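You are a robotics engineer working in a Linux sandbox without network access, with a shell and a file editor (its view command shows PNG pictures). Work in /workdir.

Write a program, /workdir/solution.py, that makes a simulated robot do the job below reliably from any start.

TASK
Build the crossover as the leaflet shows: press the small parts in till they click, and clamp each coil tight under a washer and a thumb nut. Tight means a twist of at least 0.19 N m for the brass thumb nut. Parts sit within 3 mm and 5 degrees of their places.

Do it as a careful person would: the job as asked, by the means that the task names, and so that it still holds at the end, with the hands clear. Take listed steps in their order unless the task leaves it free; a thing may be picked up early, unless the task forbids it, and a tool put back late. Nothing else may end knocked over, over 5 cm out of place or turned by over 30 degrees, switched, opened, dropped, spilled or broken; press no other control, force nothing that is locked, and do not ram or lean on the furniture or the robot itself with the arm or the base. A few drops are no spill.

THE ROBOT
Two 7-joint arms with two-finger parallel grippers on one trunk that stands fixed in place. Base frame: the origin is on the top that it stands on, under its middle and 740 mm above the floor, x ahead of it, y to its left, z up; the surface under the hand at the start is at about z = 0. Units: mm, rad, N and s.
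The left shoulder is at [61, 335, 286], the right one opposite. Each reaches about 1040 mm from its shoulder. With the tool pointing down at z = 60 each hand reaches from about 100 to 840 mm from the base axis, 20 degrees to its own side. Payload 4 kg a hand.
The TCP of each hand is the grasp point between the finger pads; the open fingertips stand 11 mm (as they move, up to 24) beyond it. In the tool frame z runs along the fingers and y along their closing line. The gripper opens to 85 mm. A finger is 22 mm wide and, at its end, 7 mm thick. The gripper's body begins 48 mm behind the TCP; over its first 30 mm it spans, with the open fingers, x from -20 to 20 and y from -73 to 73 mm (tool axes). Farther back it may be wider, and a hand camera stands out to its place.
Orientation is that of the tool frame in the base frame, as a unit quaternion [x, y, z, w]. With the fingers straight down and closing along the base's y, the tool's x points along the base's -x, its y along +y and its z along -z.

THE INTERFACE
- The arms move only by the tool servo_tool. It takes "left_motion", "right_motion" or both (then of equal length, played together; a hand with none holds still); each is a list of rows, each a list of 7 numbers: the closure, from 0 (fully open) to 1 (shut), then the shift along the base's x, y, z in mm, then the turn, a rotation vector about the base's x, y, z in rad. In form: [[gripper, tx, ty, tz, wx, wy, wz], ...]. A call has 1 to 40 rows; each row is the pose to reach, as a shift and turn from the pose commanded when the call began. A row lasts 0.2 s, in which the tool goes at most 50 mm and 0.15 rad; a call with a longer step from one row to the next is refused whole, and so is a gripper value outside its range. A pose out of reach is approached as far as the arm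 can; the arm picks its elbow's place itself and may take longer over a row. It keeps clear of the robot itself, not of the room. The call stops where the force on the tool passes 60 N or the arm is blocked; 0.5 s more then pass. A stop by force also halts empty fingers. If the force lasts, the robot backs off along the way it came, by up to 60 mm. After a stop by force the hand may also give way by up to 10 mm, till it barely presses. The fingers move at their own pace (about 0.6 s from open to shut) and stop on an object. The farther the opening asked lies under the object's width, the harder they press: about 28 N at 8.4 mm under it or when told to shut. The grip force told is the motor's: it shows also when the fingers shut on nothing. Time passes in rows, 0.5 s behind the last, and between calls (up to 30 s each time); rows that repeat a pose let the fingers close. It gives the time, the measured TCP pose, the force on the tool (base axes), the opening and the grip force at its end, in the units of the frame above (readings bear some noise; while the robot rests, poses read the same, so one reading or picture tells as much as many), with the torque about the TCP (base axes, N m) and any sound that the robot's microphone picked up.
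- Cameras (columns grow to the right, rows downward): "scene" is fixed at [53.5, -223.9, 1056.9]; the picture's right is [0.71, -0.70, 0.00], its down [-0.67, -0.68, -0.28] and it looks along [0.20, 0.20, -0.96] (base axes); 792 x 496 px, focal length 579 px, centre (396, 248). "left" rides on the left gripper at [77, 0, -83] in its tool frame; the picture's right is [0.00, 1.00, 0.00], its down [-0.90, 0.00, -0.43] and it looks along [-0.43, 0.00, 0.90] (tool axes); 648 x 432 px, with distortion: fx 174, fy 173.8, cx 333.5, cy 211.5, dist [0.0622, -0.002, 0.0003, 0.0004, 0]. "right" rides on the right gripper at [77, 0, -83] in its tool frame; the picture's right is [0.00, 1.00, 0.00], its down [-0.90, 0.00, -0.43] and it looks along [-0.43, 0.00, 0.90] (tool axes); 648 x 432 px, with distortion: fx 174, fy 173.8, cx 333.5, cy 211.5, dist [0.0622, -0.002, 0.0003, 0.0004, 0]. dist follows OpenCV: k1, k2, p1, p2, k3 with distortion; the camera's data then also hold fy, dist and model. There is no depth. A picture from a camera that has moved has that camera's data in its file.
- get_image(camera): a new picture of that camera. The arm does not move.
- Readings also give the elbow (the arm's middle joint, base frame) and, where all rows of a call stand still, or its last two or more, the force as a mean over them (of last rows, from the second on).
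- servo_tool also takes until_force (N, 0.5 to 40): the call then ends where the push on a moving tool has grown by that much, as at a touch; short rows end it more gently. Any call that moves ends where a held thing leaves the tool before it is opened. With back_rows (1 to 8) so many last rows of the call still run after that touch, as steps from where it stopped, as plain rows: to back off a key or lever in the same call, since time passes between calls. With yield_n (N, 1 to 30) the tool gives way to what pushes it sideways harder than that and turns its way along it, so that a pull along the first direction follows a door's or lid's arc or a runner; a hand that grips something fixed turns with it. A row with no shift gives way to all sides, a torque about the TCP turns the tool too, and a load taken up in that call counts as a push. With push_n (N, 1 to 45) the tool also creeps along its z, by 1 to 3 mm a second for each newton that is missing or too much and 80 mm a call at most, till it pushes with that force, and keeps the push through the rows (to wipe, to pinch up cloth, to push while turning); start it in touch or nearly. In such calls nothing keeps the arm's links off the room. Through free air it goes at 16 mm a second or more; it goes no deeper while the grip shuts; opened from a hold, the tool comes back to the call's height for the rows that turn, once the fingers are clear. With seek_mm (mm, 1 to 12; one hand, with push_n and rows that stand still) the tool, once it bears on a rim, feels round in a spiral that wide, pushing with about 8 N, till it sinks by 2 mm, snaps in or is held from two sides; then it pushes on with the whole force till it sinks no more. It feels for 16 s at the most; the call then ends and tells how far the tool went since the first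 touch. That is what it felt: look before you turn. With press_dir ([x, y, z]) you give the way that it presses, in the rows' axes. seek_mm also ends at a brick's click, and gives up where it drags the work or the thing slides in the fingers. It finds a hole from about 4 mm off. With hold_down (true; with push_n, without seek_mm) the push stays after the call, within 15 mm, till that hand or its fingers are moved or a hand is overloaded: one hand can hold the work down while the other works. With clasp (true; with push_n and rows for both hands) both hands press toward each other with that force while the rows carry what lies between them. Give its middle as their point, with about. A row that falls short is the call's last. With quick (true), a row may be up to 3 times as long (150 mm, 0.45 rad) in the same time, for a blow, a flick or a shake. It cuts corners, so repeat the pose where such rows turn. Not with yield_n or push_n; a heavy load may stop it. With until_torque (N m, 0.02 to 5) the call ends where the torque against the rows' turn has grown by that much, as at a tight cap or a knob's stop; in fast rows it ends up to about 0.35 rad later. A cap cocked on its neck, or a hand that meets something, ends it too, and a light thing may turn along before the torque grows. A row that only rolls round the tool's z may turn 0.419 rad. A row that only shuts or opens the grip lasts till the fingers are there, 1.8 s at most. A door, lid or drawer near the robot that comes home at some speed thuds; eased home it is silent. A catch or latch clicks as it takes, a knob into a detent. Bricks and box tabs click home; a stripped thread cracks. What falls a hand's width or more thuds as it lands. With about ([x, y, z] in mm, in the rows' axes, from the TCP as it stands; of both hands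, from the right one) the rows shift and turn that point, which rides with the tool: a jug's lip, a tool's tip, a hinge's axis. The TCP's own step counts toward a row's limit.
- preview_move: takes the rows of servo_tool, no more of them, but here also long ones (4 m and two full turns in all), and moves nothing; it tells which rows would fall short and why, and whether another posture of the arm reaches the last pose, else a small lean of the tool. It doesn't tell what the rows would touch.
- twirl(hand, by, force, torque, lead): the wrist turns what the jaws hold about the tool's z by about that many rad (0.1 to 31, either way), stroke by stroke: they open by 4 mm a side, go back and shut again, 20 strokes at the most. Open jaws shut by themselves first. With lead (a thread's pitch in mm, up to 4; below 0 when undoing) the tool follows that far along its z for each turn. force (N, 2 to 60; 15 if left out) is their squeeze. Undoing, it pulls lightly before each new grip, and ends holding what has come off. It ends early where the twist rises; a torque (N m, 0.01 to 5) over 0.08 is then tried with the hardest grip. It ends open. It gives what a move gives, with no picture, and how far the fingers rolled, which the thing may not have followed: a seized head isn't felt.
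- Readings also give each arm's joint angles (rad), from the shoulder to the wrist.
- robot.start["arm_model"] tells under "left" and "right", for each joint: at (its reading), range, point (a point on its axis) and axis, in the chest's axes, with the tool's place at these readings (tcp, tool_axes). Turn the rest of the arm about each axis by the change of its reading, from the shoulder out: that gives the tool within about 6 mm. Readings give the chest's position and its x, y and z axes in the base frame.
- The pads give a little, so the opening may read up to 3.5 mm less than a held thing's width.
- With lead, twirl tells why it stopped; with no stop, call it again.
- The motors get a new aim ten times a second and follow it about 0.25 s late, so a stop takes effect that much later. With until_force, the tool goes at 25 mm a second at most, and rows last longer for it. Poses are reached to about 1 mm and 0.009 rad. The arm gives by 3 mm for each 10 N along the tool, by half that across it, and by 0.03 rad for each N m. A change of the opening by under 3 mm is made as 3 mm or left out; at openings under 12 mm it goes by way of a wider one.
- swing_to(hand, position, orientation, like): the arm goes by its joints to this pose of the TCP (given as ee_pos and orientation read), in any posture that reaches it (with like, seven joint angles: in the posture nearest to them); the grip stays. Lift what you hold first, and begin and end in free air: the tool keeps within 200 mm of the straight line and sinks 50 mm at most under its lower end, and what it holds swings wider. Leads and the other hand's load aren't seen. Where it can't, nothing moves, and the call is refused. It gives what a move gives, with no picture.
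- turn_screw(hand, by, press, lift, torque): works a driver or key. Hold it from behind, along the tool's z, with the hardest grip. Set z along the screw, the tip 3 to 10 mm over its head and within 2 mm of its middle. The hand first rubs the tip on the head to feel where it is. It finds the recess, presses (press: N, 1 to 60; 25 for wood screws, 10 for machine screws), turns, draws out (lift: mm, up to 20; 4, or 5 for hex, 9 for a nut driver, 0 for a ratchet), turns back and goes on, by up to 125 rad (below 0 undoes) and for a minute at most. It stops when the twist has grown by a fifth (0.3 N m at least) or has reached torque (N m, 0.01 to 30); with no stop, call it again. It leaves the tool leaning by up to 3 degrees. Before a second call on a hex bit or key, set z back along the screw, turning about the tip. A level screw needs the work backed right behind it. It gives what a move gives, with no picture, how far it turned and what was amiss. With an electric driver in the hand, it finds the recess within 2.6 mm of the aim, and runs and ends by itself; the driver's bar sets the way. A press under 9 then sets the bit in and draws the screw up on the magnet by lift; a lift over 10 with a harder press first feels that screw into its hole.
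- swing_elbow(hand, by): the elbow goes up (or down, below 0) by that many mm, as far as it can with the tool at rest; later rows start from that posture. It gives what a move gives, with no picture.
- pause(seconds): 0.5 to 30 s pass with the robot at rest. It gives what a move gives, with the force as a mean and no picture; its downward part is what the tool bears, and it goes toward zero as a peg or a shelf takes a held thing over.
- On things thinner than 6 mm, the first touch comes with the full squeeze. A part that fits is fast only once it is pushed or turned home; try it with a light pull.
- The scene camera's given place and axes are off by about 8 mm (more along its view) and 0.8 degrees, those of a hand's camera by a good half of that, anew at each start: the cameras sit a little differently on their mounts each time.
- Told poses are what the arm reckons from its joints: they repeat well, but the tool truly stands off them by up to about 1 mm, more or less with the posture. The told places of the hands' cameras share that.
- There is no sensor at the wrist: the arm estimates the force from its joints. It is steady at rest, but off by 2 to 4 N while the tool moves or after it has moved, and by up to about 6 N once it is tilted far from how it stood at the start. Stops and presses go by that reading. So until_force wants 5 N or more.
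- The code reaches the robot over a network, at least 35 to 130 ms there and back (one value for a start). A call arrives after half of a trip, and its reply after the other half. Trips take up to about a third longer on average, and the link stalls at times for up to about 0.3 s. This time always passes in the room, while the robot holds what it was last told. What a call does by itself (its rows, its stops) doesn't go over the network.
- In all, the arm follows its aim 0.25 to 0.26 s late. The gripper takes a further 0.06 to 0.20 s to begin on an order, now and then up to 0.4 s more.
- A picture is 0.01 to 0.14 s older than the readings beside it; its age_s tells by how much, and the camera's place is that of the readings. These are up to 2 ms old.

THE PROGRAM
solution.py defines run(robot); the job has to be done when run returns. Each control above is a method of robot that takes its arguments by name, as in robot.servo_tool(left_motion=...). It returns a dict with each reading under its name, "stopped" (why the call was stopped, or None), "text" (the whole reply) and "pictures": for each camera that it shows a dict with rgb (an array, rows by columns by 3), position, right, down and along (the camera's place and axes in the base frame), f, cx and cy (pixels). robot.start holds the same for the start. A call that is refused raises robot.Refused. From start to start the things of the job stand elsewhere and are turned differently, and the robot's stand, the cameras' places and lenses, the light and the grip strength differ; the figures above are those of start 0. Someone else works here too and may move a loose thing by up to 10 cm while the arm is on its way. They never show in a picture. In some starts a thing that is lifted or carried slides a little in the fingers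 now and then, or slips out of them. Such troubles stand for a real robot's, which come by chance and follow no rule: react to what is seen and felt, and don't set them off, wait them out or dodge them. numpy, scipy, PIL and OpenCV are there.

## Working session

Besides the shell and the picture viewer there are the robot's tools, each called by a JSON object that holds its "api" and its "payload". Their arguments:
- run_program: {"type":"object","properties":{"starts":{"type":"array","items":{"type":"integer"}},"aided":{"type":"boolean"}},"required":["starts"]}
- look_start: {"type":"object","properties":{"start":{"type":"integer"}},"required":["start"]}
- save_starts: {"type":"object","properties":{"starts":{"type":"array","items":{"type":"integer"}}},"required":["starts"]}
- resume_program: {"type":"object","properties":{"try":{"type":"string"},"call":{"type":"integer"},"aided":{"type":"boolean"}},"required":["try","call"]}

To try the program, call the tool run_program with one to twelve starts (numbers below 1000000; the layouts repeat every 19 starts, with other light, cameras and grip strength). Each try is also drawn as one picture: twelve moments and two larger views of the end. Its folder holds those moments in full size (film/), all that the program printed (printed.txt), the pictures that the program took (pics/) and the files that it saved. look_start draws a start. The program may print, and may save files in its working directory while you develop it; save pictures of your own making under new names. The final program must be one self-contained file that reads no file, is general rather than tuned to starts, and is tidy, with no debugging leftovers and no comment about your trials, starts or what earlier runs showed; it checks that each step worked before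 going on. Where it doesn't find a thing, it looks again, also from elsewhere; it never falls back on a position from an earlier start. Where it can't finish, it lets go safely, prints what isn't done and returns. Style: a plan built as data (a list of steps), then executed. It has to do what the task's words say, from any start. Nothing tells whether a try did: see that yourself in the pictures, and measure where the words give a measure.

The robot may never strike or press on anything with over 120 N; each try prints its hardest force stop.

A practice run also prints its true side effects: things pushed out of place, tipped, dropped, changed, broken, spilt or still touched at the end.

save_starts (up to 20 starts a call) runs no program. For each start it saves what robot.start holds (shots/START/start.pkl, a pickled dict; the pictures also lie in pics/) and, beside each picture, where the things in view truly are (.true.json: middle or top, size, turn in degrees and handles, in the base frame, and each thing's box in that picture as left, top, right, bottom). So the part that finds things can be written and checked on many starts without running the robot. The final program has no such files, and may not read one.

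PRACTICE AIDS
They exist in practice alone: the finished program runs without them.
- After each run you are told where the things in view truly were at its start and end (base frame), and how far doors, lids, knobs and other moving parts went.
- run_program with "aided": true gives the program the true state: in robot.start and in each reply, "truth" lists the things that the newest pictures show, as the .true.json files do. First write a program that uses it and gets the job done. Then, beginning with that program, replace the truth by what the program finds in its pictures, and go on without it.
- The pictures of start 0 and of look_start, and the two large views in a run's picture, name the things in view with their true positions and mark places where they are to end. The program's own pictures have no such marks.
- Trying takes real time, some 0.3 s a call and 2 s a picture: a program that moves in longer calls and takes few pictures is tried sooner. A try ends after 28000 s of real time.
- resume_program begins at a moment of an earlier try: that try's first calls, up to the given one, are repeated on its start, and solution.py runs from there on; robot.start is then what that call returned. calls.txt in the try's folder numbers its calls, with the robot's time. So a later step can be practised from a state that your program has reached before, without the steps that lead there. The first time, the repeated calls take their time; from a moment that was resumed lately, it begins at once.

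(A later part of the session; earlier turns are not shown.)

View /workdir/v/a.png

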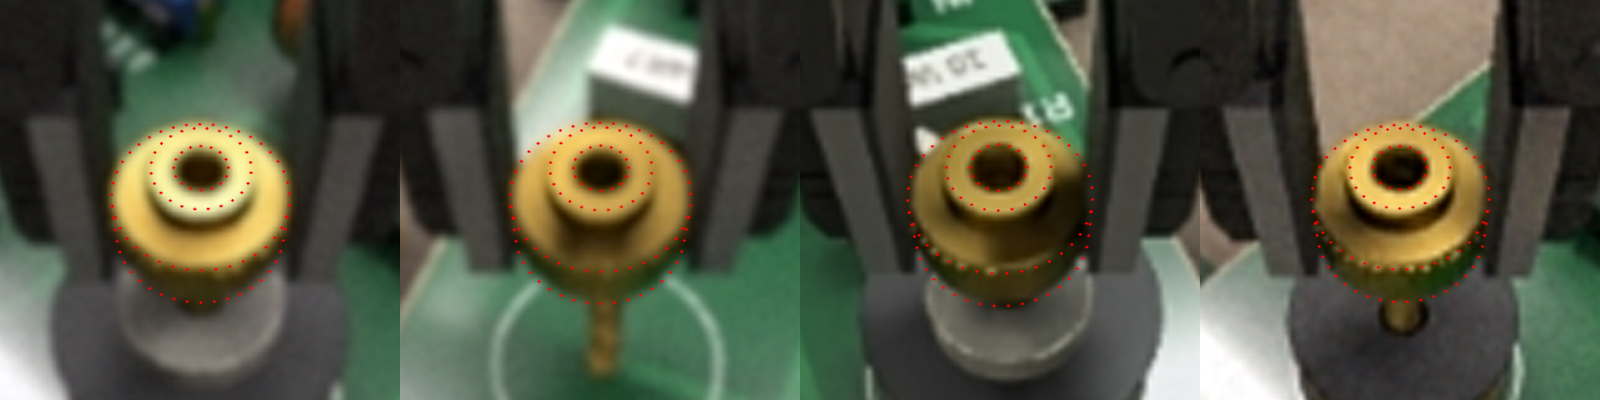

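```bash
cd /workdir && ls && wc -l src/* && cat src/00_head* src/10_job*
```

```text
ba.py
build.sh
cam0.py
cams4.pkl
carried.pkl
carried_nut.pkl
core.py
dev.py
drops.pkl
e1.py
e2.py
e3.py
ed.py
fake.py
fk.sh
lint.py
mc
mkres.py
mont.py
o0.txt
o1.txt
p15.sh
p60.sh
pics
runs
scams.pkl
shots
sol_034.py
sol_037.py
solution.py
src
src_bak1
src_bak2
src_bak3
src_bak4
src_bak5
src_bak6
src_bak7
start0
t1.py
t10.py
t11.py
t12.py
t13.py
t14.py
t15.py
t16.py
t17.py
t18.py
t19.py
t2.py
t20.py
t21.py
t22.py
t23.py
t24.py
t25.py
t26.py
t27.py
t28.py
t29.py
t3.py
t30.py
t31.py
t32.py
t33.py
t34.py
t35.py
t36.py
t37.py
t38.py
t39.py
t4.py
t40.py
t41.py
t42.py
t43.py
t44.py
t45.py
t46.py
t47.py
t48.py
t49.py
t5.py
t50.py
t51.py
t52.py
t53.py
t54.py
t55.py
t56.py
t57.py
t58.py
t59.py
t6.py
t60.py
t61.py
t62.py
t63.py
t64.py
t65.py
t66.py
t67.py
t68.py
t69.py
t7.py
t70.py
t71.py
t72.py
t73.py
t74.py
t75.py
t76.py
t77.py
t78.py
t79.py
t8.py
t80.py
t81.py
t82.py
t83.py
t84.py
t9.py
tr.py
v
x1.py
x2.py
x3.py
x4.py
x5.py
x6.py
x7.py
x8.py
xaid.py
xarm.py
xdrop.py
xexp.py
xexp2.py
xf.py
xlib.py
xlog.py
xres.py
xspy.py
xstate.py
xtruth.py
    16 src/00_head.py
    64 src/10_job.py
   229 src/20_geom.py
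   118 src/30_arm.py
   195 src/40_vision.py
   192 src/50_hand.py
    87 src/55_world.py
   273 src/57_parts.py
   140 src/58_fallen.py
   331 src/60_plan.py
   423 src/70_build.py
  2068 total
"""Builds the loudspeaker crossover that the leaflet shows.

The hand cameras find the board, calibrate themselves on its print and find the loose parts.
Every path is tried on a model of the arm and the bench before it is driven. Units: mm, rad, N.
"""
import contextlib
import functools
import itertools
from collections import Counter, namedtuple

import cv2
import numpy as np
from scipy.optimize import least_squares, linear_sum_assignment
from scipy.spatial.distance import cdist
from scipy.spatial.transform import Rotation

# ---------------------------------------------------------------- the job

# A part's own frame: x along it, z up as it sits on the board, the origin in its body's middle.
# grip is how far the fingertips stay above its underside, entry the height over its seat under which it can only be
# in its fitting, and pitch the spacing of its pins.
Kind = namedtuple("Kind", "name shape size colour grip entry pitch")
BLUE = Kind("blue capacitor", "tube", (30, 16, 16), "blue", 5, 7.4, 0)
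YELLOW = Kind("yellow capacitor", "tube", (38, 20, 20), "yellow", 7, 7.4, 0)
RED = Kind("red capacitor", "tube", (46, 26, 26), "red", 9, 9, 0)
FUSE = Kind("fuse", "tube", (38, 12, 12), "white", 3, 5.7, 0)
RESISTOR = Kind("resistor", "block", (48, 13, 13), "white", 1.8, 4.5, 36)
PLUG = Kind("terminal plug", "block", (27, 15, 18), "green", 1.8, 4.5, 14)
LARGE_COIL = Kind("large coil", "disc", (54, 54, 26), "coil", 9, 7.3, 0)
SMALL_COIL = Kind("small coil", "disc", (42, 42, 20), "coil", 6, 7.3, 0)
WASHER = Kind("washer", "disc", (28, 28, 8), "white", 1.8, 7.3, 0)
NUT = Kind("thumb nut", "disc", (26, 26, 15), "brass", 4, 7.3, 0)
PIN_LENGTH = 8
HOLE_RADIUS = 3.8
NUT_HUB = 6
FUSE_CAP = 8
THREAD_PITCH = 1.0
NUT_TORQUE = 0.3

# The leaflet's steps. A seat is the middle of the fitted part in the board's frame: x to the
# right as the print reads, y away from the reader, z above the bench.
Step = namedtuple("Step", "action kind fitting seat")
PLAN = [
    Step("press_in", BLUE, "3.3 uF", (0, -29, 24)),
    Step("press_in", YELLOW, "6.8 uF", (0, 12, 26)),
    Step("press_in", RED, "15 uF", (0, 58, 29)),
    Step("press_in", RESISTOR, "R1", (-80, -21, 27.5)),
    Step("press_in", RESISTOR, "R2", (82, -12, 27.5)),
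    Step("press_in", FUSE, "2 A", (82, -58, 22)),
    Step("press_in", PLUG, "IN", (-80, -64, 30)),
    Step("press_in", PLUG, "OUT", (0, -67, 30)),
    Step("slide_on", LARGE_COIL, "left stud", (-80, 38, 25)),
    Step("slide_on", SMALL_COIL, "right stud", (82, 44, 22)),
    Step("slide_on", WASHER, "left stud", (-80, 38, 42)),
    Step("slide_on", WASHER, "right stud", (82, 44, 36)),
    Step("screw_on", NUT, "left stud", (-80, 38, 53.5)),
    Step("screw_on", NUT, "right stud", (82, 44, 47.5)),
]

# The board's drawing, and the fixed things of its bench, in the board's frame.
BOARD_TOP = 12
BOARD_HALF = (124.3, 84.3)
PRINTED_RINGS = [(-79.3, 37.45, 28.3), (81.35, 43.5, 22.4)]
FITTING_TOPS = {"3.3 uF": 27, "6.8 uF": 28, "15 uF": 31, "2 A": 27, "R1": 21, "R2": 21, "IN": 21, "OUT": 21,
                "left stud": 53, "right stud": 47}
PLATE = (190, 350, -115, 115, 12)
BENCH_BOXES = [  # x from, x to, y from, y to, top
    (-125, 125, -85, 85, BOARD_TOP),
    (-140, -92, -100, -54, 9), (92, 140, -100, -54, 9),
    (-140, -92, 54, 100, 9), (92, 140, 54, 100, 9),
    PLATE,
    (434, 586, -140, 140, 12), (449, 600, -135, 135, 96),  # the next job's rack and its boards
    (575, 1500, 145, 400, 280), (620, 1500, -130, 145, 40),
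    (-720, -540, -100, 400, 60), (-1500, -720, -100, 400, 280),  # the next bench's tray and tools
    (-3000, 3000, 350, 1000, 3000),  # the wall
]
WORK_AREA = (-540, 590, -425, 345)
LEAFLET_PROFILE = [(-96.5, 0), (38, 265), (66, 265), (96.5, 0)]
LEAFLET_HALF = 210
```

```bash
cd /workdir && cat src/58_fallen* src/57_parts*
```

```text
# ---------------------------------------------------------------- finding a part that may lie in any way

LEAD, SURE = 0.5, 0.7  # the scores that are worth a close look, and that end a search
FLAT = 0.06  # what speaks for lying flat on the bench rather than nearly so
LOOKALIKES = {"white": ("blue", "yellow", "red", "green", "brass"), "copper": ("coil", "yellow", "brass"),
              "brass": ("coil", "yellow", "white")}  # the other parts on which a colour may show


def outline_of(view, points):
    return cv2.convexHull(view.project(points).round().astype(np.int32))


def unexplained(world, view, colour):
    """A view's map of a colour, without the hand, the leaflet's foot and the known parts that may show it."""
    foot, top = np.array(LEAFLET_PROFILE[:2])
    strip = [(x, *point) for x in (-27, 27) for point in (foot, foot + 0.3 * (top - foot))]
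    known = [apply(world.leaflet @ frame((x, 0, 0)), strip) for x in range(-189, 190, 54)]
    known += [apply(part.place, body_points(part.kind)) for part in world.parts
              if part.kind.colour in (colour, *LOOKALIKES.get(colour, ()))]
    values = view.colours[colour] * view.open_mask
    for points in known:
        cv2.fillConvexPoly(values, outline_of(view, points), 0)
    return values.astype(np.float32) / 255


def traces(world, views, kind, colour):
    """The points at which the views agree on an unexplained patch of a colour, the strongest first."""
    step, heights = 3, np.arange(8, 49, 8)
    ground = world.ground(step)
    maps = [np.sqrt(cv2.GaussianBlur(unexplained(world, view, colour), (0, 0), 1)) for view in views]
    plans = []
    for points in (ground + z * UP for z in heights):
        total, weights = 0, 0.2
        for view, values in zip(views, maps):
            way, pixels = (view.eye - points) / 200, view.project(points)
            weight = view.sample(pixels, view.open_mask) * way[..., 2] ** 3 / np.linalg.norm(way, axis=2) ** 5
            total, weights = total + weight * view.sample(pixels, values), weights + weight
        plans.append(cv2.GaussianBlur(total / weights, (0, 0), sum(kind.size[1:]) / 6 / step))
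    best = np.max(plans, axis=0)
    peaks = (best > 0.25) & (best == cv2.dilate(best, np.ones((11, 11), np.uint8)))
    points = ground[peaks] + heights[np.argmax(plans, axis=0)[peaks], None] * UP
    return list(points[np.argsort(-best[peaks])])


@functools.cache
def attitudes(kind):
    """Turns that are spread over all the ways in which a fallen part may come to rest."""
    pitches = {"tube": (0, 1, 2, 4), "block": (0, 1, 4), "disc": range(9 if kind == NUT else 5)}[kind.shape]
    angles = grid(np.arange(0, 16, 0.8), pitches, (0, 2, 4, 6) if kind.pitch else [0]) * np.pi / 8
    return Rotation.from_euler("ZYX", angles).as_matrix()


def filling(views, maps, kind, place, middles):
    """How well the maps fill a part's outline and end there, with the part moved to each of these middles."""
    scores = []
    for view, values in zip(views, maps):
        centre = view.project(place[:3, 3]).round().astype(np.int32)
        outline = outline_of(view, apply(place, body_points(kind))) - centre
        reach = min(np.abs(outline).max() + 5, 150)
        inner = cv2.fillConvexPoly(np.zeros((2 * reach + 1,) * 2, np.float32), outline + reach, 1)
        rim = cv2.dilate(inner, np.ones((9, 9), np.uint8)) - inner
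        window = cv2.getRectSubPix(values, (2 * reach + 81,) * 2, centre.tolist())
        response = cv2.matchTemplate(window, inner / inner.sum() - 0.7 * rim / (rim.sum() + 1), cv2.TM_CCORR)
        scores.append(view.sample(view.project(middles)[None] - centre + 40, response)[0])
    return np.mean(scores, axis=0)


def rough_places(world, views, maps, kind, point, count):
    """The few unlike places near a point at which a part's outline is filled best."""
    shifts = np.arange(-15, 16, 3)
    middles = point * (1, 1, 0) + grid(shifts, shifts, np.arange(6, 55, 3))
    room, ranked = middles[:, 2] - world.support(middles) + kind.size[0] / 4, []
    for turn in attitudes(kind):
        sunk = room + underside(kind, frame((0, 0, 0), turn)) < 0
        scores = filling(views, maps, kind, frame(point, turn), middles) - sunk
        ranked.append((scores.max() + 2 * FLAT * (abs(turn[2]).max() > 0.99), frame(middles[scores.argmax()], turn)))
    places, corners = [], body_points(kind)
    for _, place in sorted(ranked, key=lambda pair: -pair[0]):
        if all(cdist(apply(place, corners), apply(other, corners)).min(axis=1).max() > 4 for other in places):
            places.append(place)
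        if len(places) == count:
            break
    return places


def can_lie(world, part):
    """Whether a part would rest on something there, and not be inside the furniture or another part."""
    edges = with_radius(apply(part.place, part_edges(part.kind)[:, 0]), 0)
    return (Obstacles(world.solids() + [BENCH_TOP]).clearance(edges) < 7 and not overlaps(part, world.parts)
            and Obstacles(world.furniture() + [BENCH_TOP]).clearance(with_radius([part.middle], 0)) > 2)


def pins_sunk(world, kind, place):
    tips = apply(place, pin_points(kind))
    return kind.pitch > 0 and (tips[:, 2] - world.support(tips)).max() < -4


def fit_fallen(world, views, kind, point, count=6):
    """The sighting of a part that lies near a point in any way and at any height."""
    maps = [unexplained(world, view, kind.colour) for view in views]
    if kind.colour == "coil":  # its dark faces are like much else, its copper isn't
        copper = [unexplained(world, view, "copper") for view in views]
        maps = [np.maximum(*pair) for pair in zip(maps, copper)]
    free = moves_of(kind, np.eye(3), [3] * 3, [0.2] * 3)

    def best_fit(places):
        return max((fit_part(views, kind, place, free) for place in places), key=lambda fit: fit[0])

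    score, place = best_fit(rough_places(world, views, maps, kind, point, count))
    rolls = range(4) if kind.pitch else (0, 2) if kind == NUT else [0]
    rolled = [place @ nudge([0, 0, 0, roll * np.pi / 2, 0, 0]) for roll in rolls]
    score, place = best_fit([other for other in rolled if not pins_sunk(world, kind, other)] or rolled)
    place = min((place @ nudge(np.r_[0, 0, 0, angle * round_axis(kind)]) for angle in np.arange(0, np.pi, 0.02)),
                key=lambda turned: abs(turned[2, 1]))
    flat = levelled(place)
    flat[2, 3] += world.support(flat[:3, 3]) - underside(kind, flat)
    flat_score, flat = fit_part(views, kind, flat, sliding(kind, flat, 3, 0.1))
    if flat_score + FLAT > score:
        score, part = flat_score + FLAT, Part(kind, flat, awkward=world.on_board(flat[:3, 3]))
    else:
        part = Part(kind, place, awkward=True)
    score += 0.5 * filling(views, maps, kind, part.place, [part.middle])[0]
    if kind.colour == "coil":
        score += 3 * min(filling(views, copper, kind, part.place, [part.middle])[0], 0.15) - 0.1
    return Sighting(score * can_lie(world, part), part)


def leads(world, views, kind):
    """Where the views show something that may be a missing part of this kind, the likeliest first."""
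    hidden, points = world.screens(), []
    known = [part.middle for part in world.parts if part.kind.colour == kind.colour]
    sources = [traces(world, views, kind, colour) for colour in [kind.colour] + ["copper"] * (kind.colour == "coil")]
    for source in sources + [[part.middle for part in guesses(world, views, [kind])]]:
        fresh = (point for point in source if best_views(views, kind, frame(point), hidden)
                 and all(np.linalg.norm(point - other) > 18 for other in points + known))
        points.extend(itertools.islice(fresh, 7))
    found = [fit_fallen(world, best_views(views, kind, frame(point), hidden), kind, point, 2) for point in points]
    return [part.middle for score, part in sorted(found, key=lambda seen: -seen.score) if score > LEAD]

# ---------------------------------------------------------------- finding the parts

Sighting = namedtuple("Sighting", "score part")
PLAN_STEP = 2.5
STILL_THERE, SEEN = 0.3, 0.4  # the scores that confirm a known part and add a new one
DOUBTED, UNSEEN = 0.42, 1.5  # the scores of a known part that isn't confirmed, and of one out of view


def bench_colour(views, board):
    points = apply(board, np.vstack([grid(range(-260, -150, 6), range(-150, 60, 6), [0]),
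                                     grid(range(-150, 260, 6), range(-200, -125, 6), [0])]))
    samples = []
    for view in views:
        pixels = view.project(points)[None]
        samples.append(view.sample(pixels)[view.sample(pixels, view.open_mask) > 0])
    samples = np.vstack(samples) + 1
    return np.median(samples / samples[:, 1:2], axis=0) * np.median(samples[:, 1])


def plan_view(views, points, names, hidden=None, widest=1.05):
    """Some colour maps at a grid of points, blended from the views that see them most steeply."""
    total, weights = np.zeros((*points.shape[:2], len(names)), np.float32), np.full(points.shape[:2], 1e-6)
    for view in views:
        steepness = unit(view.eye - points)[..., 2]
        inside = steepness > np.cos(widest)
        if not inside.any():
            continue
        window = np.ix_(inside.any(axis=1), inside.any(axis=0))
        pixels = view.project(points[window])
        weight = view.sample(pixels, view.open_mask) * (inside * steepness ** 6)[window]
        if hidden:
            some = points[window][::4, ::4]
            free = hidden.in_sight(view.eye, some.reshape(-1, 3) + 5 * UP).reshape(some.shape[:2])
            weight *= cv2.resize(free.astype(np.float32), weight.shape[::-1]) > 0.99
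        total[window] += np.dstack([view.share_of(name, pixels) * weight for name in names])
        weights[window] += weight
    return dict(zip(names, np.moveaxis(total / weights[..., None].astype(np.float32), 2, 0)))


def match_shape(plan, reach, outside, yaws):
    """For each point of a plan view, how well a shape stands out from its rim there, and at which yaw."""
    cells = np.ceil(reach / PLAN_STEP + 4) * PLAN_STEP
    patch = plan_points(np.eye(4), (-cells, cells + 1), (-cells, cells + 1), 0, PLAN_STEP)
    scores = []
    for yaw in yaws:
        distance = outside(patch @ spin(UP, yaw))
        inner, rim = distance < 0, (distance > 2) & (distance < 9)
        scores.append(cv2.filter2D(plan, -1, (inner / inner.sum() - rim / rim.sum()).astype(np.float32)))
    return np.max(scores, axis=0), np.asarray(yaws)[np.argmax(scores, axis=0)]


def find_leaflet(world, views):
    """The frame of the standing leaflet, from the white margin along its foot; None if it isn't seen."""
    def outside(points):
        return np.where(points[..., 1] > 10, 99, np.maximum(np.abs(points[..., 0]) - LEAFLET_HALF, -points[..., 1]))

    points = plan_points(world.board, (-400, 400), (92, 270), 0, PLAN_STEP)
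    plan = plan_view(views, points, ["plain"], widest=1.25)["plain"]
    scores, yaws = match_shape(plan, LEAFLET_HALF, outside, np.arange(-0.3, 0.3, 0.01))
    best = np.unravel_index(scores.argmax(), scores.shape)
    foot = frame(points[best], world.board[:3, :3] @ spin(UP, yaws[best]))
    return foot @ frame((0, -LEAFLET_PROFILE[0][0] - 4, 0)) if scores[best] > 0.3 else None


def prism_edges(corners, low, high):
    """Rows for points on an upright prism's edges: place, stretch of edge, and the normals of the two faces."""
    sides = np.roll(corners, -1, axis=0) - corners
    normals = unit(np.cross(sides, UP))
    lines = [(corner + z * UP, side, normal, up * UP)
             for corner, side, normal in zip(corners, sides, normals) for z, up in ((low, -1), (high, 1))]
    lines += [(corner + low * UP, (high - low) * UP, before, after)
              for corner, before, after in zip(corners, np.roll(normals, 1, axis=0), normals)]
    rows = []
    for start, stretch, *faces in lines:
        count = int(np.ceil(np.linalg.norm(stretch) / 3))
        rows += [(start + stretch * (k + 0.5) / count, stretch / count, *faces) for k in range(count)]
    return np.array(rows)


@functools.cache
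def part_edges(kind):
    x, y, z = np.array(kind.size) / 2
    if kind.shape == "block":
        return prism_edges(np.array([(-x, -y, 0), (x, -y, 0), (x, y, 0), (-x, y, 0)]), -z, z)
    if kind.shape == "tube":
        bands = [(point * y + side * (x - FUSE_CAP) * UP, np.cross(UP, point) * 2, point, point)
                 for point in ring(1, 0, 24) for side in (-1, 1) if kind == FUSE]
        return np.array([*prism_edges(ring(y, 0, 24), -x, x), *bands])[..., ::-1]
    hole = [(point * HOLE_RADIUS + side * z * UP, np.cross(UP, point) * 4, side * UP, side * UP)
            for point in ring(1, 0, 16) for side in (-1, 1)]
    return np.vstack([prism_edges(ring(x, 0, 40), -z + NUT_HUB * (kind == NUT), z), hole])


def visible_lines(kind, eye):
    """What an eye in a part's frame sees of it: points, their stretches, ways outward and kinds of line."""
    points, stretches, first, second = np.moveaxis(part_edges(kind), 1, 0)
    facing = [((eye - points) * face).sum(axis=1) > 0 for face in (first, second)]
    outline = facing[0] ^ facing[1]
    shown = outline | facing[0] & facing[1] & (np.abs((first * second).sum(axis=1) - 0.75) > 0.245)
    lines = [points[shown], stretches[shown], (first + second)[shown], np.where(outline, "outline", "crease")[shown]]
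    if kind.pitch:
        pins = np.vstack([pin_points(kind, out) for out in (2.5, 4, 5.5, 7)])
        pins = pins[Obstacles([solid_round(body_points(kind) * 1.1, ALL_ROUND)]).in_sight(eye, pins)]
        more = [pins, np.tile(3 * UP, (len(pins), 1)), pins * (1, 0, 0), np.full(len(pins), "pin")]
        lines = [np.concatenate(pair) for pair in zip(lines, more)]
    return lines


def line_evidence(view, kind, place, moves, reach):
    """For each line of a part in a view: its weight, how it shifts with the moves, and the evidence across it."""
    points, stretches, outward, sorts = visible_lines(kind, apply(inverse(place), view.eye))
    pixels = view.project(apply(place, points))
    along = 10 * (view.project(apply(place, points + stretches / 10)) - pixels)
    lengths = np.linalg.norm(along, axis=1) + 1e-6
    along /= lengths[:, None]
    across = along[:, ::-1] * (1, -1)
    across *= np.sign(((view.project(apply(place, points + outward / 10)) - pixels) * across).sum(axis=1))[:, None]
    shifts = np.array([10 * ((view.project(apply(place @ nudge(move / 10), points)) - pixels) * across).sum(axis=1)
                       for move in moves])
    span = int(4 * reach * np.abs(shifts).sum(axis=0).max().clip(0, 40)) + 16
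    line = pixels[:, None] + across[:, None] * np.arange(-span, span + 1)[:, None] / 4
    shade = np.sqrt(sum(view.sample(line + k * along[:, None]) for k in (-0.8, 0, 0.8)) / 3)
    shade = cv2.GaussianBlur(shade, (9, 1), 1.5)
    colour = view.share_of(kind.colour, line)

    def beside(values, by):
        return np.roll(values, by, axis=1), np.roll(values, -by, axis=1)

    step = np.linalg.norm(np.subtract(*beside(shade, 2)), axis=2)
    step = step / (step + 1.0)
    evidence = 2 * (step - cv2.GaussianBlur(step, (33, 1), 8))
    inside, outside = beside(cv2.blur(colour, (9, 1)), 6)
    evidence += 0.7 * (inside - outside) * (sorts == "outline")[:, None]
    contrasts = [shade - side for side in (shade, *beside(shade, 7))]
    ridge = np.linalg.norm(np.median(contrasts, axis=0), axis=2)
    evidence = np.where((sorts == "pin")[:, None], 3 * ridge / (ridge + 0.6) - 1, evidence)
    clear = cv2.erode(view.sample(line, view.open_mask), np.ones((1, 13), np.uint8))
    return lengths * clear[:, span], shifts, evidence * clear


def fit_part(views, kind, place, moves):
    """Moves a part, by up to these moves in its own frame, till its lines match; gives the score and the place."""
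    moves = np.array(moves, float)
    tries = grid(*[np.linspace(-1, 1, {1: 21, 2: 15, 3: 11, 4: 7}.get(len(moves), 5))] * len(moves))
    for reach in (1, 0.3, 0.1):
        total, weight = np.zeros(len(tries)), 1e-6
        for view in views:
            weights, shifts, evidence = line_evidence(view, kind, place, moves, reach)
            index = np.clip(4 * reach * tries @ shifts + evidence.shape[1] / 2, 0, evidence.shape[1] - 1).astype(int)
            total += evidence[np.arange(len(weights)), index] @ weights
            weight += weights.sum()
        place = place @ nudge(reach * tries[total.argmax()] @ moves)
    return total.max() / weight, place


def moves_of(kind, axes, shifts, turns):
    """Shifts along and turns about these axes in a part's frame, without those that wouldn't show."""
    moves = [np.r_[by * axis, 0, 0, 0] for axis, by in zip(axes, shifts) if by]
    return moves + [np.r_[0, 0, 0, by * axis] for axis, by in zip(axes, turns)
                    if by and abs(axis @ round_axis(kind)) < 0.9]


def best_views(views, kind, place, hidden):
    """The few views that show a part at this place best."""
    corners, ranked = apply(place, body_points(kind)), []
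    for view in views:
        way = view.eye - place[:3, 3]
        share, detail = view.sample(view.project(corners)[None], view.open_mask).mean(), way[2] / (way @ way)
        central = -unit(way) @ (view.tool @ view.mount)[:3, 2] > 0.6
        if central and share > 0.6 and detail > 1 / 650 and hidden.in_sight(view.eye, place[None, :3, 3] + 8 * UP)[0]:
            ranked.append((share ** 3 * detail, view))
    ranked.sort(key=lambda pair: -pair[0])
    return [view for rank, view in ranked[:3] if rank > 0.3 * ranked[0][0]]


def guesses(world, views, kinds):
    """Where the plan view shows the colour and the outline of a part that lies the usual way: rough parts."""
    ground, names = world.ground(PLAN_STEP), sorted({kind.colour for kind in kinds})
    plans = {z: plan_view(views, ground + z * UP, names, world.screens()) for z in (10, 22)}
    for kind in kinds:
        half = np.abs(lying_turn(kind)) @ kind.size / 2

        def outside(points):
            if kind.shape == "disc":
                return np.linalg.norm(points, axis=2) - half[0]
            return (np.abs(points) - half)[..., :2].max(axis=2)

        plan = plans[10 if half[2] < 10 else 22][kind.colour]
        yaws = np.arange(1 if kind.shape == "disc" else 12) * np.pi / 12
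        scores, yaws = match_shape(plan, np.hypot(*half[:2]), outside, yaws)
        peaks = (scores > 0.35) & (scores == cv2.dilate(scores, np.ones((11, 11), np.uint8)))
        for point, yaw in zip(ground[peaks], yaws[peaks]):
            for flip in (0, np.pi) if kind.pitch else [0]:
                turn = world.board[:3, :3] @ spin(UP, yaw + flip) @ lying_turn(kind)
                yield Part(kind, frame(point + half[2] * UP, turn))


def sliding(kind, place, shift, turn=0.0):
    """The moves of a part that stays on what it lies on."""
    return moves_of(kind, place[:3, :3], (shift, shift, 0), (0, 0, turn))


def sight(views, part, hidden):
    """The score and the place of the best fit near a part's place; None if no view shows that place.
    The views may disagree by the little that the arms misjudge."""
    views = best_views(views, part.kind, part.place, hidden)
    if not views:
        return None
    place = fit_part(views, part.kind, part.place, sliding(part.kind, part.place, 6, 0.2))[1]
    scores = [fit_part([view], part.kind, place, sliding(part.kind, place, 2))[0] for view in views]
    return np.average(scores, weights=(3, 2, 1)[:len(views)]), place


def overlaps(part, others):
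    core = with_radius(apply(part.place, part_balls(part.kind)[:, :3] * 0.6), 0)
    return any(np.linalg.norm(other.middle - part.middle) < 60 and Obstacles([other.solid()]).clearance(core) < 0
               for other in others)


def best_reading(found, kinds):
    """From scored parts that may overlap, those that together explain the most, at most one for each wanted kind."""
    sites = []
    for score, part in sorted(found, key=lambda pair: -pair[0]):
        site = next((site for site in sites if overlaps(part, [site[0][1]])), None)
        if site is None:
            sites.append(site := [])
        site.append((score, part))
    # A fuse's outline also fits on a resistor, but not the other way round.
    sites = [[pair for pair in site if pair[1].kind != FUSE or all(part.kind != RESISTOR for _, part in site)]
             for site in sites]
    table = [[next((pair for pair in site if pair[1].kind == kind), (0, None)) for site in sites] for kind in kinds]
    gains = np.array([[max(0, score - 0.2) for score, _ in row] for row in table]).reshape(len(kinds), len(sites))
    return [table[row][column][1] for row, column in zip(*linear_sum_assignment(-gains)) if gains[row, column]]


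def update_parts(world, views, skip=None):
    """Takes in what these views show: known parts are followed or put in doubt, and new ones are added
    that lie the usual way beside the board. No new parts are looked for of the colour to skip."""
    hidden, found = world.screens(), []

    def in_the_open(place):
        return hidden.clearance(with_radius([place[:3, 3]], 0)) > 2 and not world.on_board(place[:3, 3])

    for part in world.loose():
        seen = None if part.awkward else sight(views, part, hidden)
        if seen is None:
            found.append(Sighting(DOUBTED if part.doubted else UNSEEN, part))
        elif seen[0] > STILL_THERE:
            part.place, part.doubted = seen[1], False
            found.append(Sighting(seen[0] + 0.04, part))
        else:
            part.doubted = True
            found.append(Sighting(DOUBTED, part))
    for part in guesses(world, views, dict.fromkeys(step.kind for step in PLAN if step.kind.colour != skip)):
        seen = in_the_open(part.place) and sight(views, part, hidden)
        if seen and seen[0] > SEEN and in_the_open(seen[1]):
            leans = np.ptp(world.support(apply(seen[1], 0.8 * body_points(part.kind)))) > 0
            found.append(Sighting(seen[0], Part(part.kind, seen[1], awkward=leans, doubted=leans)))
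    world.parts = [part for part in world.parts if part.fitting]
    world.parts += best_reading(found, list(world.missing().elements()))


def measure_carried(view, kind, held):
    """A carried part's frame in the fingers, which is new only where the picture clearly shows that it has slid.
    The picture gives the line of sight to the part, which has most likely come to that line by sinking."""
    place = view.tool @ held
    across = unit(np.cross(view.tool[:3, 1], place[:3, 3] - view.eye))
    way = across * (1, 1, 10)
    sinking = np.r_[place[:3, :3].T @ unit(way) * -np.sign(way[2]), 0, 0, 0]
    firm = fit_part([view], kind, place, [0.8 * sinking])[0]
    score, slid = fit_part([view], kind, place @ nudge(4 * sinking), [2.4 * sinking])
    return inverse(view.tool) @ slid if score > firm + 0.15 else held
```

```bash
cd /workdir && cat src/60_plan*
```

```text
# ---------------------------------------------------------------- planning

# A route rises straight to a pose, swings through some postures to above its goal and comes straight down.
Route = namedtuple("Route", "rise postures above goal arrival")
Grasp = namedtuple("Grasp", "pose held width opening gap rank")
Move = namedtuple("Move", "hand part grasp route rest")   # rest: where it is laid down first, if at all
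SWING_LEVEL = 72
DETOURS = [(380, 170), (300, 230), (480, 200), (300, 340), (420, 340)]   # radius and height
LEVERS = np.array([600, 600, 300, 500, 300, 330, 90])
GRASP_TILTS = (0, -0.3, 0.3, -0.6, 0.6, -0.8, 0.75, -0.92, -1.04)
GRASP_SHIFTS = (0, 4, -4, 7.5, -7.5, 12, -12)
RESTING_TILTS = (-1.1, 0.8)
DROP = 14  # the most that a part is let fall where there is no other way to turn it over
OPEN_SPOT = np.array([220.0, 0.0, 0.0])  # where both hands reach with any lean


class Space:
    """The room that one hand has among some obstacles, with a given opening and load."""

    def __init__(self, hand, obstacles, opening, kind=None, held=None):
        self.hand, self.obstacles = hand, obstacles
        self.balls = hand_balls(opening)
        if kind is not None:
            self.balls = np.vstack([self.balls, moved_balls(part_balls(kind), held)])

    def gap(self, pose):
        balls = moved_balls(self.balls, tool_frame(pose))
        return min(self.obstacles.clearance(balls), GUARDED.clearance(balls))

    def arm_gap(self, angles):
        return self.obstacles.clearance(self.hand.chain.link_balls(self.hand.chain.forward(angles)[1]))

    def posture_gap(self, angles):
        tool, places, _ = self.hand.chain.forward(angles)
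        return self.obstacles.clearance(np.vstack([moved_balls(self.balls, tool), self.hand.chain.link_balls(places)]))

    def follow(self, angles, start, end, margin):
        """The angles after a straight move; None if the arm can't make it or the hand comes too near something."""
        for pose in between([start, end]):
            angles = self.hand.chain.reach(angles, tool_frame(pose))
            if angles is None or self.gap(pose) < margin or any(alike(pose, other) for other in self.hand.barred):
                return None
        return angles

    def can_swing(self, start, end):
        """Whether the straight line between two postures keeps clear and doesn't dip; it may leave a tight spot."""
        margin = min(16, self.posture_gap(start) - 1.5, self.posture_gap(end) - 1.5)
        line = np.linspace(start, end, 3 + int(np.abs(end - start) @ LEVERS / 30))
        heights = [self.hand.chain.forward(angles)[0][2, 3] for angles in (start, end, *line[2::5])]
        return (min(heights) > min(heights[:2]) - 25
                and all(self.posture_gap(angles) > max(margin, 2) for angles in (end, *line[4::8], *line[4:]))
                and all(self.posture_gap(angles) > margin for angles in line[:4]))

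    def aloft(self, pose):
        """Poses near this one from which a swing may begin: if it can be, with hand and load above all parts."""
        up = max(0, SWING_LEVEL - lowest_point(self.balls, pose))
        return [raised(pose, up), backed(pose, up / np.cos(pose[4])), raised(pose, up + 50), backed(pose, 50), pose]

    def ways(self, start, end):
        """Postures to go through between two others, the shortest ways first."""
        yield [end]
        middle = (start + end) / 2
        for stops in ([middle], [start, end], [start], [end], [start, np.r_[middle[:6], start[6]], end],
                      [start, np.r_[middle[:6], start[6]], np.r_[middle[:6], end[6]], end]):
            for radius, height in DETOURS:
                yield [self.hand.chain.upright(stop, radius, height) for stop in stops] + [end]

    def endings(self, goal, onward):
        """The poses and postures from which the hand can come straight to a goal, and go on from there."""
        for above in self.aloft(goal):
            found = []
            for angles in self.hand.chain.postures(above):
                arrival = self.follow(angles, above, goal, min(4, self.gap(goal) - 1))
                last = None if arrival is None else onward(arrival)
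                if last is not None and min(self.arm_gap(arrival), self.arm_gap(last)) > 12:
                    found.append((above, angles, arrival))
            if found:
                return found
        return []

    def route(self, start, angles, goal, onward=lambda angles: angles, endings=None, escapes=()):
        """A free way from a pose and its angles to a goal; None if there is none."""
        endings = sorted(endings or self.endings(goal, onward), key=lambda end: np.abs(end[1] - angles).sum())
        margin = min(4, self.gap(start) - 1)
        for (above, end, arrival), rise in itertools.product(endings, [*self.aloft(start), *escapes]):
            first = angles if np.allclose(rise, start) else self.follow(angles, start, rise, margin)
            for postures in self.ways(first, end) if first is not None else ():
                if all(self.can_swing(*leg) for leg in zip([first] + postures, postures)):
                    return Route(rise, postures, above, goal, arrival)
        return None


def escapes(pose):
    """Poses to which a cramped hand may first go straight: higher, aside and more upright."""
    shifts = grid((40, 120), (0, -80, 80), (0, -80, 80))[:, ::-1]
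    return [np.r_[pose[:3] + shift, pose[3], lean * pose[4:]] for shift in shifts for lean in (0, 0.5, 1)]


def in_reach(hand, pose):
    return any(map(hand.chain.allows, hand.chain.rough_postures(pose)))


def grip_lines(kind):
    """Where the jaws may close on a part: the line and its middle in the part's frame, the width and a cost."""
    middle = np.zeros(3)
    if kind.shape == "disc":
        return [(line, middle, kind.size[0], 0) for line in ring(1, 0, 16)[:8]] + [(UP, middle, kind.size[2], 0)]
    lines = [(line, middle, width, 0) for line, width in zip(np.eye(3), kind.size)]
    if kind.shape == "tube":
        lines += [(unit(np.array([0, side, 1])), middle, kind.size[1], 0) for side in (-1, 1)]
    if 0 < kind.pitch < 2 * FINGER_HALF:
        lines[2] = (UP, -UP * PIN_LENGTH / 2, kind.size[2] + PIN_LENGTH, 3)
    return lines


def grasp_poses(part):
    """Each way to set the pads on a part as it lies: the tool's pose, the part's width and a cost.
    Heights count from the closing line and square to it."""
    kind, rotation = part.kind, part.place[:3, :3]
    axis = rotation @ round_axis(kind)
    for line, middle, width, cost in grip_lines(kind):
        closing, middle = rotation @ line, apply(part.place, middle)
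        if abs(closing[2]) > 0.45:
            continue
        up = unit(UP - closing[2] * closing)
        heights = (apply(part.place, body_points(kind)) - middle) @ up
        lowest = heights.min() + 1.8
        curved = axis.any() and abs(axis[2]) < 0.7 and abs(axis @ closing) < 0.5
        deep = max(lowest, heights.max() - min(kind.size) + kind.grip)
        lows = [kind.grip - kind.size[1] / 2] if curved else [deep, 1]
        for sign, tilt, low in itertools.product((1, -1), GRASP_TILTS, lows):
            if low > heights.max() - 4.5 or kind.pitch and line[2] and abs(tilt) > 0.6:
                continue
            pose = np.array([*middle, heading(sign * closing) - np.pi / 2, tilt, np.arcsin(sign * closing[2])])
            tips = grid((-FINGER_HALF, FINGER_HALF), [0], [fingertip(width)]) @ tool_frame(pose)[:3, :3].T
            ahead = level(pose[3])
            pose[:3] += ahead * (FINGER_HALF * np.cos(tilt) * tilt - tips.mean(axis=0) @ ahead)
            pose[:3] += up * (max(low - curved * 2 * FINGER_HALF * abs(np.sin(tilt)), lowest) - (tips @ up).min())
            yield pose, width, cost + 2 * (low > lows[0]) + abs(tilt) * (2 if curved else 1)


def grasp_gap(hand, obstacles, pose, width, opening):
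    """The room round the hand as it comes down open and as it shuts."""
    gaps = [Space(hand, obstacles, opening).gap(raised(pose, up)) for up in (0, HOVER / 2, HOVER)]
    return min(gaps + [Space(hand, obstacles, width).gap(pose)])


def centred(held, planned):
    """A part's frame in the hand once the jaws have squared it and drawn it to their middle."""
    turn = turn_between(planned[:3, :3], held[:3, :3])[1]
    return frame((held[0, 3], planned[1, 3], held[2, 3]), spin((0, 1, 0), turn) @ planned[:3, :3])


def tool_poses_at(place, kind, held, tilts):
    """The tool's poses that bring a held part to a place, with the hand level and tilted within limits."""
    poses = []
    for symmetry in symmetries(kind):
        tool = place @ symmetry @ inverse(held)
        if tool[2, 2] < -0.3 and abs(tool[2, 1]) < 0.06:
            poses.append(tool_pose(tool))
    return [pose for pose in poses if tilts[0] <= pose[4] <= tilts[1]]


def seat_poses(step, board, held):
    if step.kind.shape == "tube" and abs(held[1, 0]) > 0.5 or step.kind.pitch and abs(held[1, 2]) > 0.5:
        return []
    tilts = (-0.1, 0.72) if step.kind.pitch else (-0.07, 0.07)
    return tool_poses_at(board @ frame(step.seat), step.kind, held, tilts)


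def seat_hover(step):
    """How far over its seat a part clears the fitting."""
    lowest = step.seat[2] + outer_points(step.kind)[:, 2].min()
    return FITTING_TOPS[step.fitting] + 7 - lowest


def resting_poses(place, kind, held, width, drop=DROP):
    """The tool's poses that lay a held part at a place, or let it fall the last bit where the hand can't go so low."""
    poses = tool_poses_at(place, kind, held, RESTING_TILTS)
    lifts = [2 - lowest_point(hand_balls(width + 8), pose) for pose in poses]
    return [raised(pose, max(lift, 0)) for pose, lift in zip(poses, lifts) if lift < drop]


def resting_turns(part):
    """How a part may be laid down: the usual way, a nut that is upside down on its rim, or else as it lies."""
    same = levelled(part.place)[:3, :3]
    halfway = [spin((1, 0, 0), np.pi / 2)] if part.kind == NUT and same[2, 2] < -0.5 else []
    return [lying_turn(part.kind), *halfway, same]


class Planner:
    """Chooses the hand, the grasp and, for a part that lies awkwardly, a better place to lay it."""

    def __init__(self, rig, world):
        self.rig, self.world = rig, world
        self.failed = []  # the moves that went wrong in this step

    def doubts(self, hand, pose):
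        """What speaks against a grasp: a long turn, and like ones that failed."""
        failed = sum(move.hand is hand and alike(move.grasp.pose, pose) for move in self.failed)
        return 0.1 * abs(wrap(pose[3] - hand.pose[3])) + 1.5 * failed

    def obstacles(self, hand, without=None, fitting="", more=(BENCH_TOP,)):
        """The other arm counts at its berth, since it goes there first."""
        return Obstacles(self.world.solids(without, fitting) + list(more), hand.other.chain.balls(hand.other.berth))

    def grasps(self, hand, part, without, wanted=lambda held: True, least_gap=1.2):
        """The wanted grasps that are in reach and have room, the best first."""
        obstacles, found = self.obstacles(hand, without, more=()), []
        for middle, width, cost in grasp_poses(part):
            if lowest_point(hand_balls(width) * (1, 1, 1, 1.1), middle) < 1 or not in_reach(hand, middle):
                continue
            for aside in GRASP_SHIFTS:
                pose = np.r_[middle[:3] + aside * np.cos(middle[4]) * level(middle[3]), middle[3:]]
                held = inverse(tool_frame(pose)) @ part.place
                if not wanted(held) or abs(aside) > 8 and (least_gap > 0 or width > 26):
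                    break
                gap, play = max((min(grasp_gap(hand, obstacles, pose, width, width + play), play / 2), play)
                                for play in (14, 10, 7, 5))
                if gap > least_gap:
                    rank = min(gap, 5, 3 * gap) - cost - 0.25 * abs(aside) - self.doubts(hand, pose)
                    found.append(Grasp(pose, held, width, width + play, gap, rank))
                if gap > 4 or gap < -9:
                    break
        return sorted(found, key=lambda grasp: -grasp.rank)

    def delivery(self, hand, part, held, width, start, angles, goals, hover, fitting=""):
        """The first goal to which the held part can be carried and lowered, with the route to above it."""
        carrying = Space(hand, self.obstacles(hand, part), width, part.kind, held)
        leaving = Space(hand, self.obstacles(hand, part, fitting), width + 8)

        def effort(goal):
            return min((np.abs(end - angles).sum() + 1.2 * abs(end[6]) for end in hand.chain.rough_postures(goal)
                        if hand.chain.allows(end)), default=np.inf)

        for goal in sorted(goals, key=effort):
            over = raised(goal, hover)
            if in_reach(hand, goal) and min(leaving.gap(goal), carrying.gap(over) - 2) > 1:
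                route = carrying.route(start, angles, over, lambda end: leaving.follow(end, over, raised(goal, -1), -1))
                if route:
                    return goal, route
        return None

    def approach(self, hand, part, without, grasp):
        """The route to the hover pose of a grasp that the arm can come down to; None if there is none."""
        space = Space(hand, self.obstacles(hand, without, more=(part.solid(), BENCH_TOP)), grasp.opening)
        hover = raised(grasp.pose, HOVER)
        return space.route(hand.pose, hand.angles, hover, lambda end: space.follow(end, hover, grasp.pose, -np.inf))

    def hands_for(self, point):
        return sorted(self.rig.hands, key=lambda hand: 60 * hand.parked - hand.side * point[1])

    def direct_move(self, step, part, without, least_rank, tries=4):
        for hand in self.hands_for(part.middle):
            def goals(held):
                return [pose for pose in seat_poses(step, hand.board, held) if in_reach(hand, pose)]

            for grasp in self.grasps(hand, part, without, goals)[:tries]:
                route = grasp.rank >= least_rank and self.approach(hand, part, without, grasp)
                if route and self.delivery(hand, without, grasp.held, grasp.width, route.goal, route.arrival,
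                                           goals(grasp.held), seat_hover(step), step.fitting):
                    return Move(hand, part, grasp, route, None)
        return None

    def free_places(self, part, near, turn):
        """Places with this turn on the bare bench and with room round them, the nearest first."""
        kind, obstacles = part.kind, Obstacles(self.world.solids(part))
        spots = apply(self.world.board, grid(np.arange(-360, 361, 40), np.arange(-330, 91, 40), [12]))
        spots = [spot for spot in spots if obstacles.clearance(with_radius([spot], 0)) > kind.size[0] / 2 + 24]
        spots.sort(key=lambda spot: np.linalg.norm((spot - near[:3])[:2]) + 0.5 * np.linalg.norm(spot - OPEN_SPOT))
        count = 12 if kind.pitch else 1 if abs(turn[2] @ round_axis(kind)) > 0.9 else 4
        return [frame((*spot[:2], np.abs(turn[2]) @ kind.size / 2), spin(UP, 2 * np.pi * k / count) @ turn)
                for spot in spots for k in range(count)]

    def carrying_move(self, part, grasps, places, drop=DROP, suits=lambda index: True):
        """A move that takes the part with one of the hands' grasps to the first of the places that suits."""
        def targets(hand, grasp):
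            for index, place in enumerate(places):
                goals = [pose for pose in resting_poses(place, part.kind, grasp.held, grasp.width, drop)
                         if in_reach(hand, pose)]
                if goals and suits(index):
                    yield place, goals

        grasps = [(hand, grasp) for hand, grasp in grasps
                  if places and resting_poses(places[0], part.kind, grasp.held, grasp.width, drop)]
        routes = ((hand, grasp, self.approach(hand, part, part, grasp)) for hand, grasp in grasps)
        for hand, grasp, route in itertools.islice((entry for entry in routes if entry[2]), 10):
            for place, goals in itertools.islice(targets(hand, grasp), 25):
                if self.delivery(hand, part, grasp.held, grasp.width, route.goal, route.arrival, goals, HOVER):
                    return Move(hand, part, grasp, route, place)
        return None

    def any_grasps(self, part, least_gap):
        grasps = [(hand, grasp) for hand in self.hands_for(part.middle)
                  for grasp in self.grasps(hand, part, part, least_gap=least_gap)]
        return sorted(grasps, key=lambda pair: -pair[1].rank)

    def resting_move(self, step, part):
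        """A move to a place from where the part can go straight to its seat."""
        places = self.free_places(part, part.middle, lying_turn(part.kind))

        @functools.cache
        def suits(index):
            return self.direct_move(step, Part(part.kind, places[index]), part, 3, tries=2) is not None

        return self.carrying_move(part, self.any_grasps(part, 1.2), places, 3, suits)

    def clearing_move(self, part, least_gap):
        """A move that only brings the part into the open, in front of the robot."""
        grasps = self.any_grasps(part, least_gap)
        for turn in resting_turns(part):
            places = [place for place in self.free_places(part, OPEN_SPOT, turn)
                      if np.linalg.norm(place[:3, 3] - part.middle) > 50]
            move = self.carrying_move(part, grasps, places)
            if move:
                return move
        return None

    def choose(self, step):
        parts = sorted(self.world.loose(step.kind),
                       key=lambda part: np.linalg.norm(part.middle - apply(self.world.board, step.seat)))
        ways = [lambda part: not part.awkward and self.direct_move(step, part, part, 1.5),
                lambda part: self.resting_move(step, part),
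                lambda part: not part.awkward and self.direct_move(step, part, part, -5),
                lambda part: self.clearing_move(part, 1.2),
                lambda part: self.clearing_move(part, -2)]
        for way, part in sorted(itertools.product(ways, parts), key=lambda pair: not pair[1].awkward):
            move = way(part)
            if move:
                return move
        return None
```

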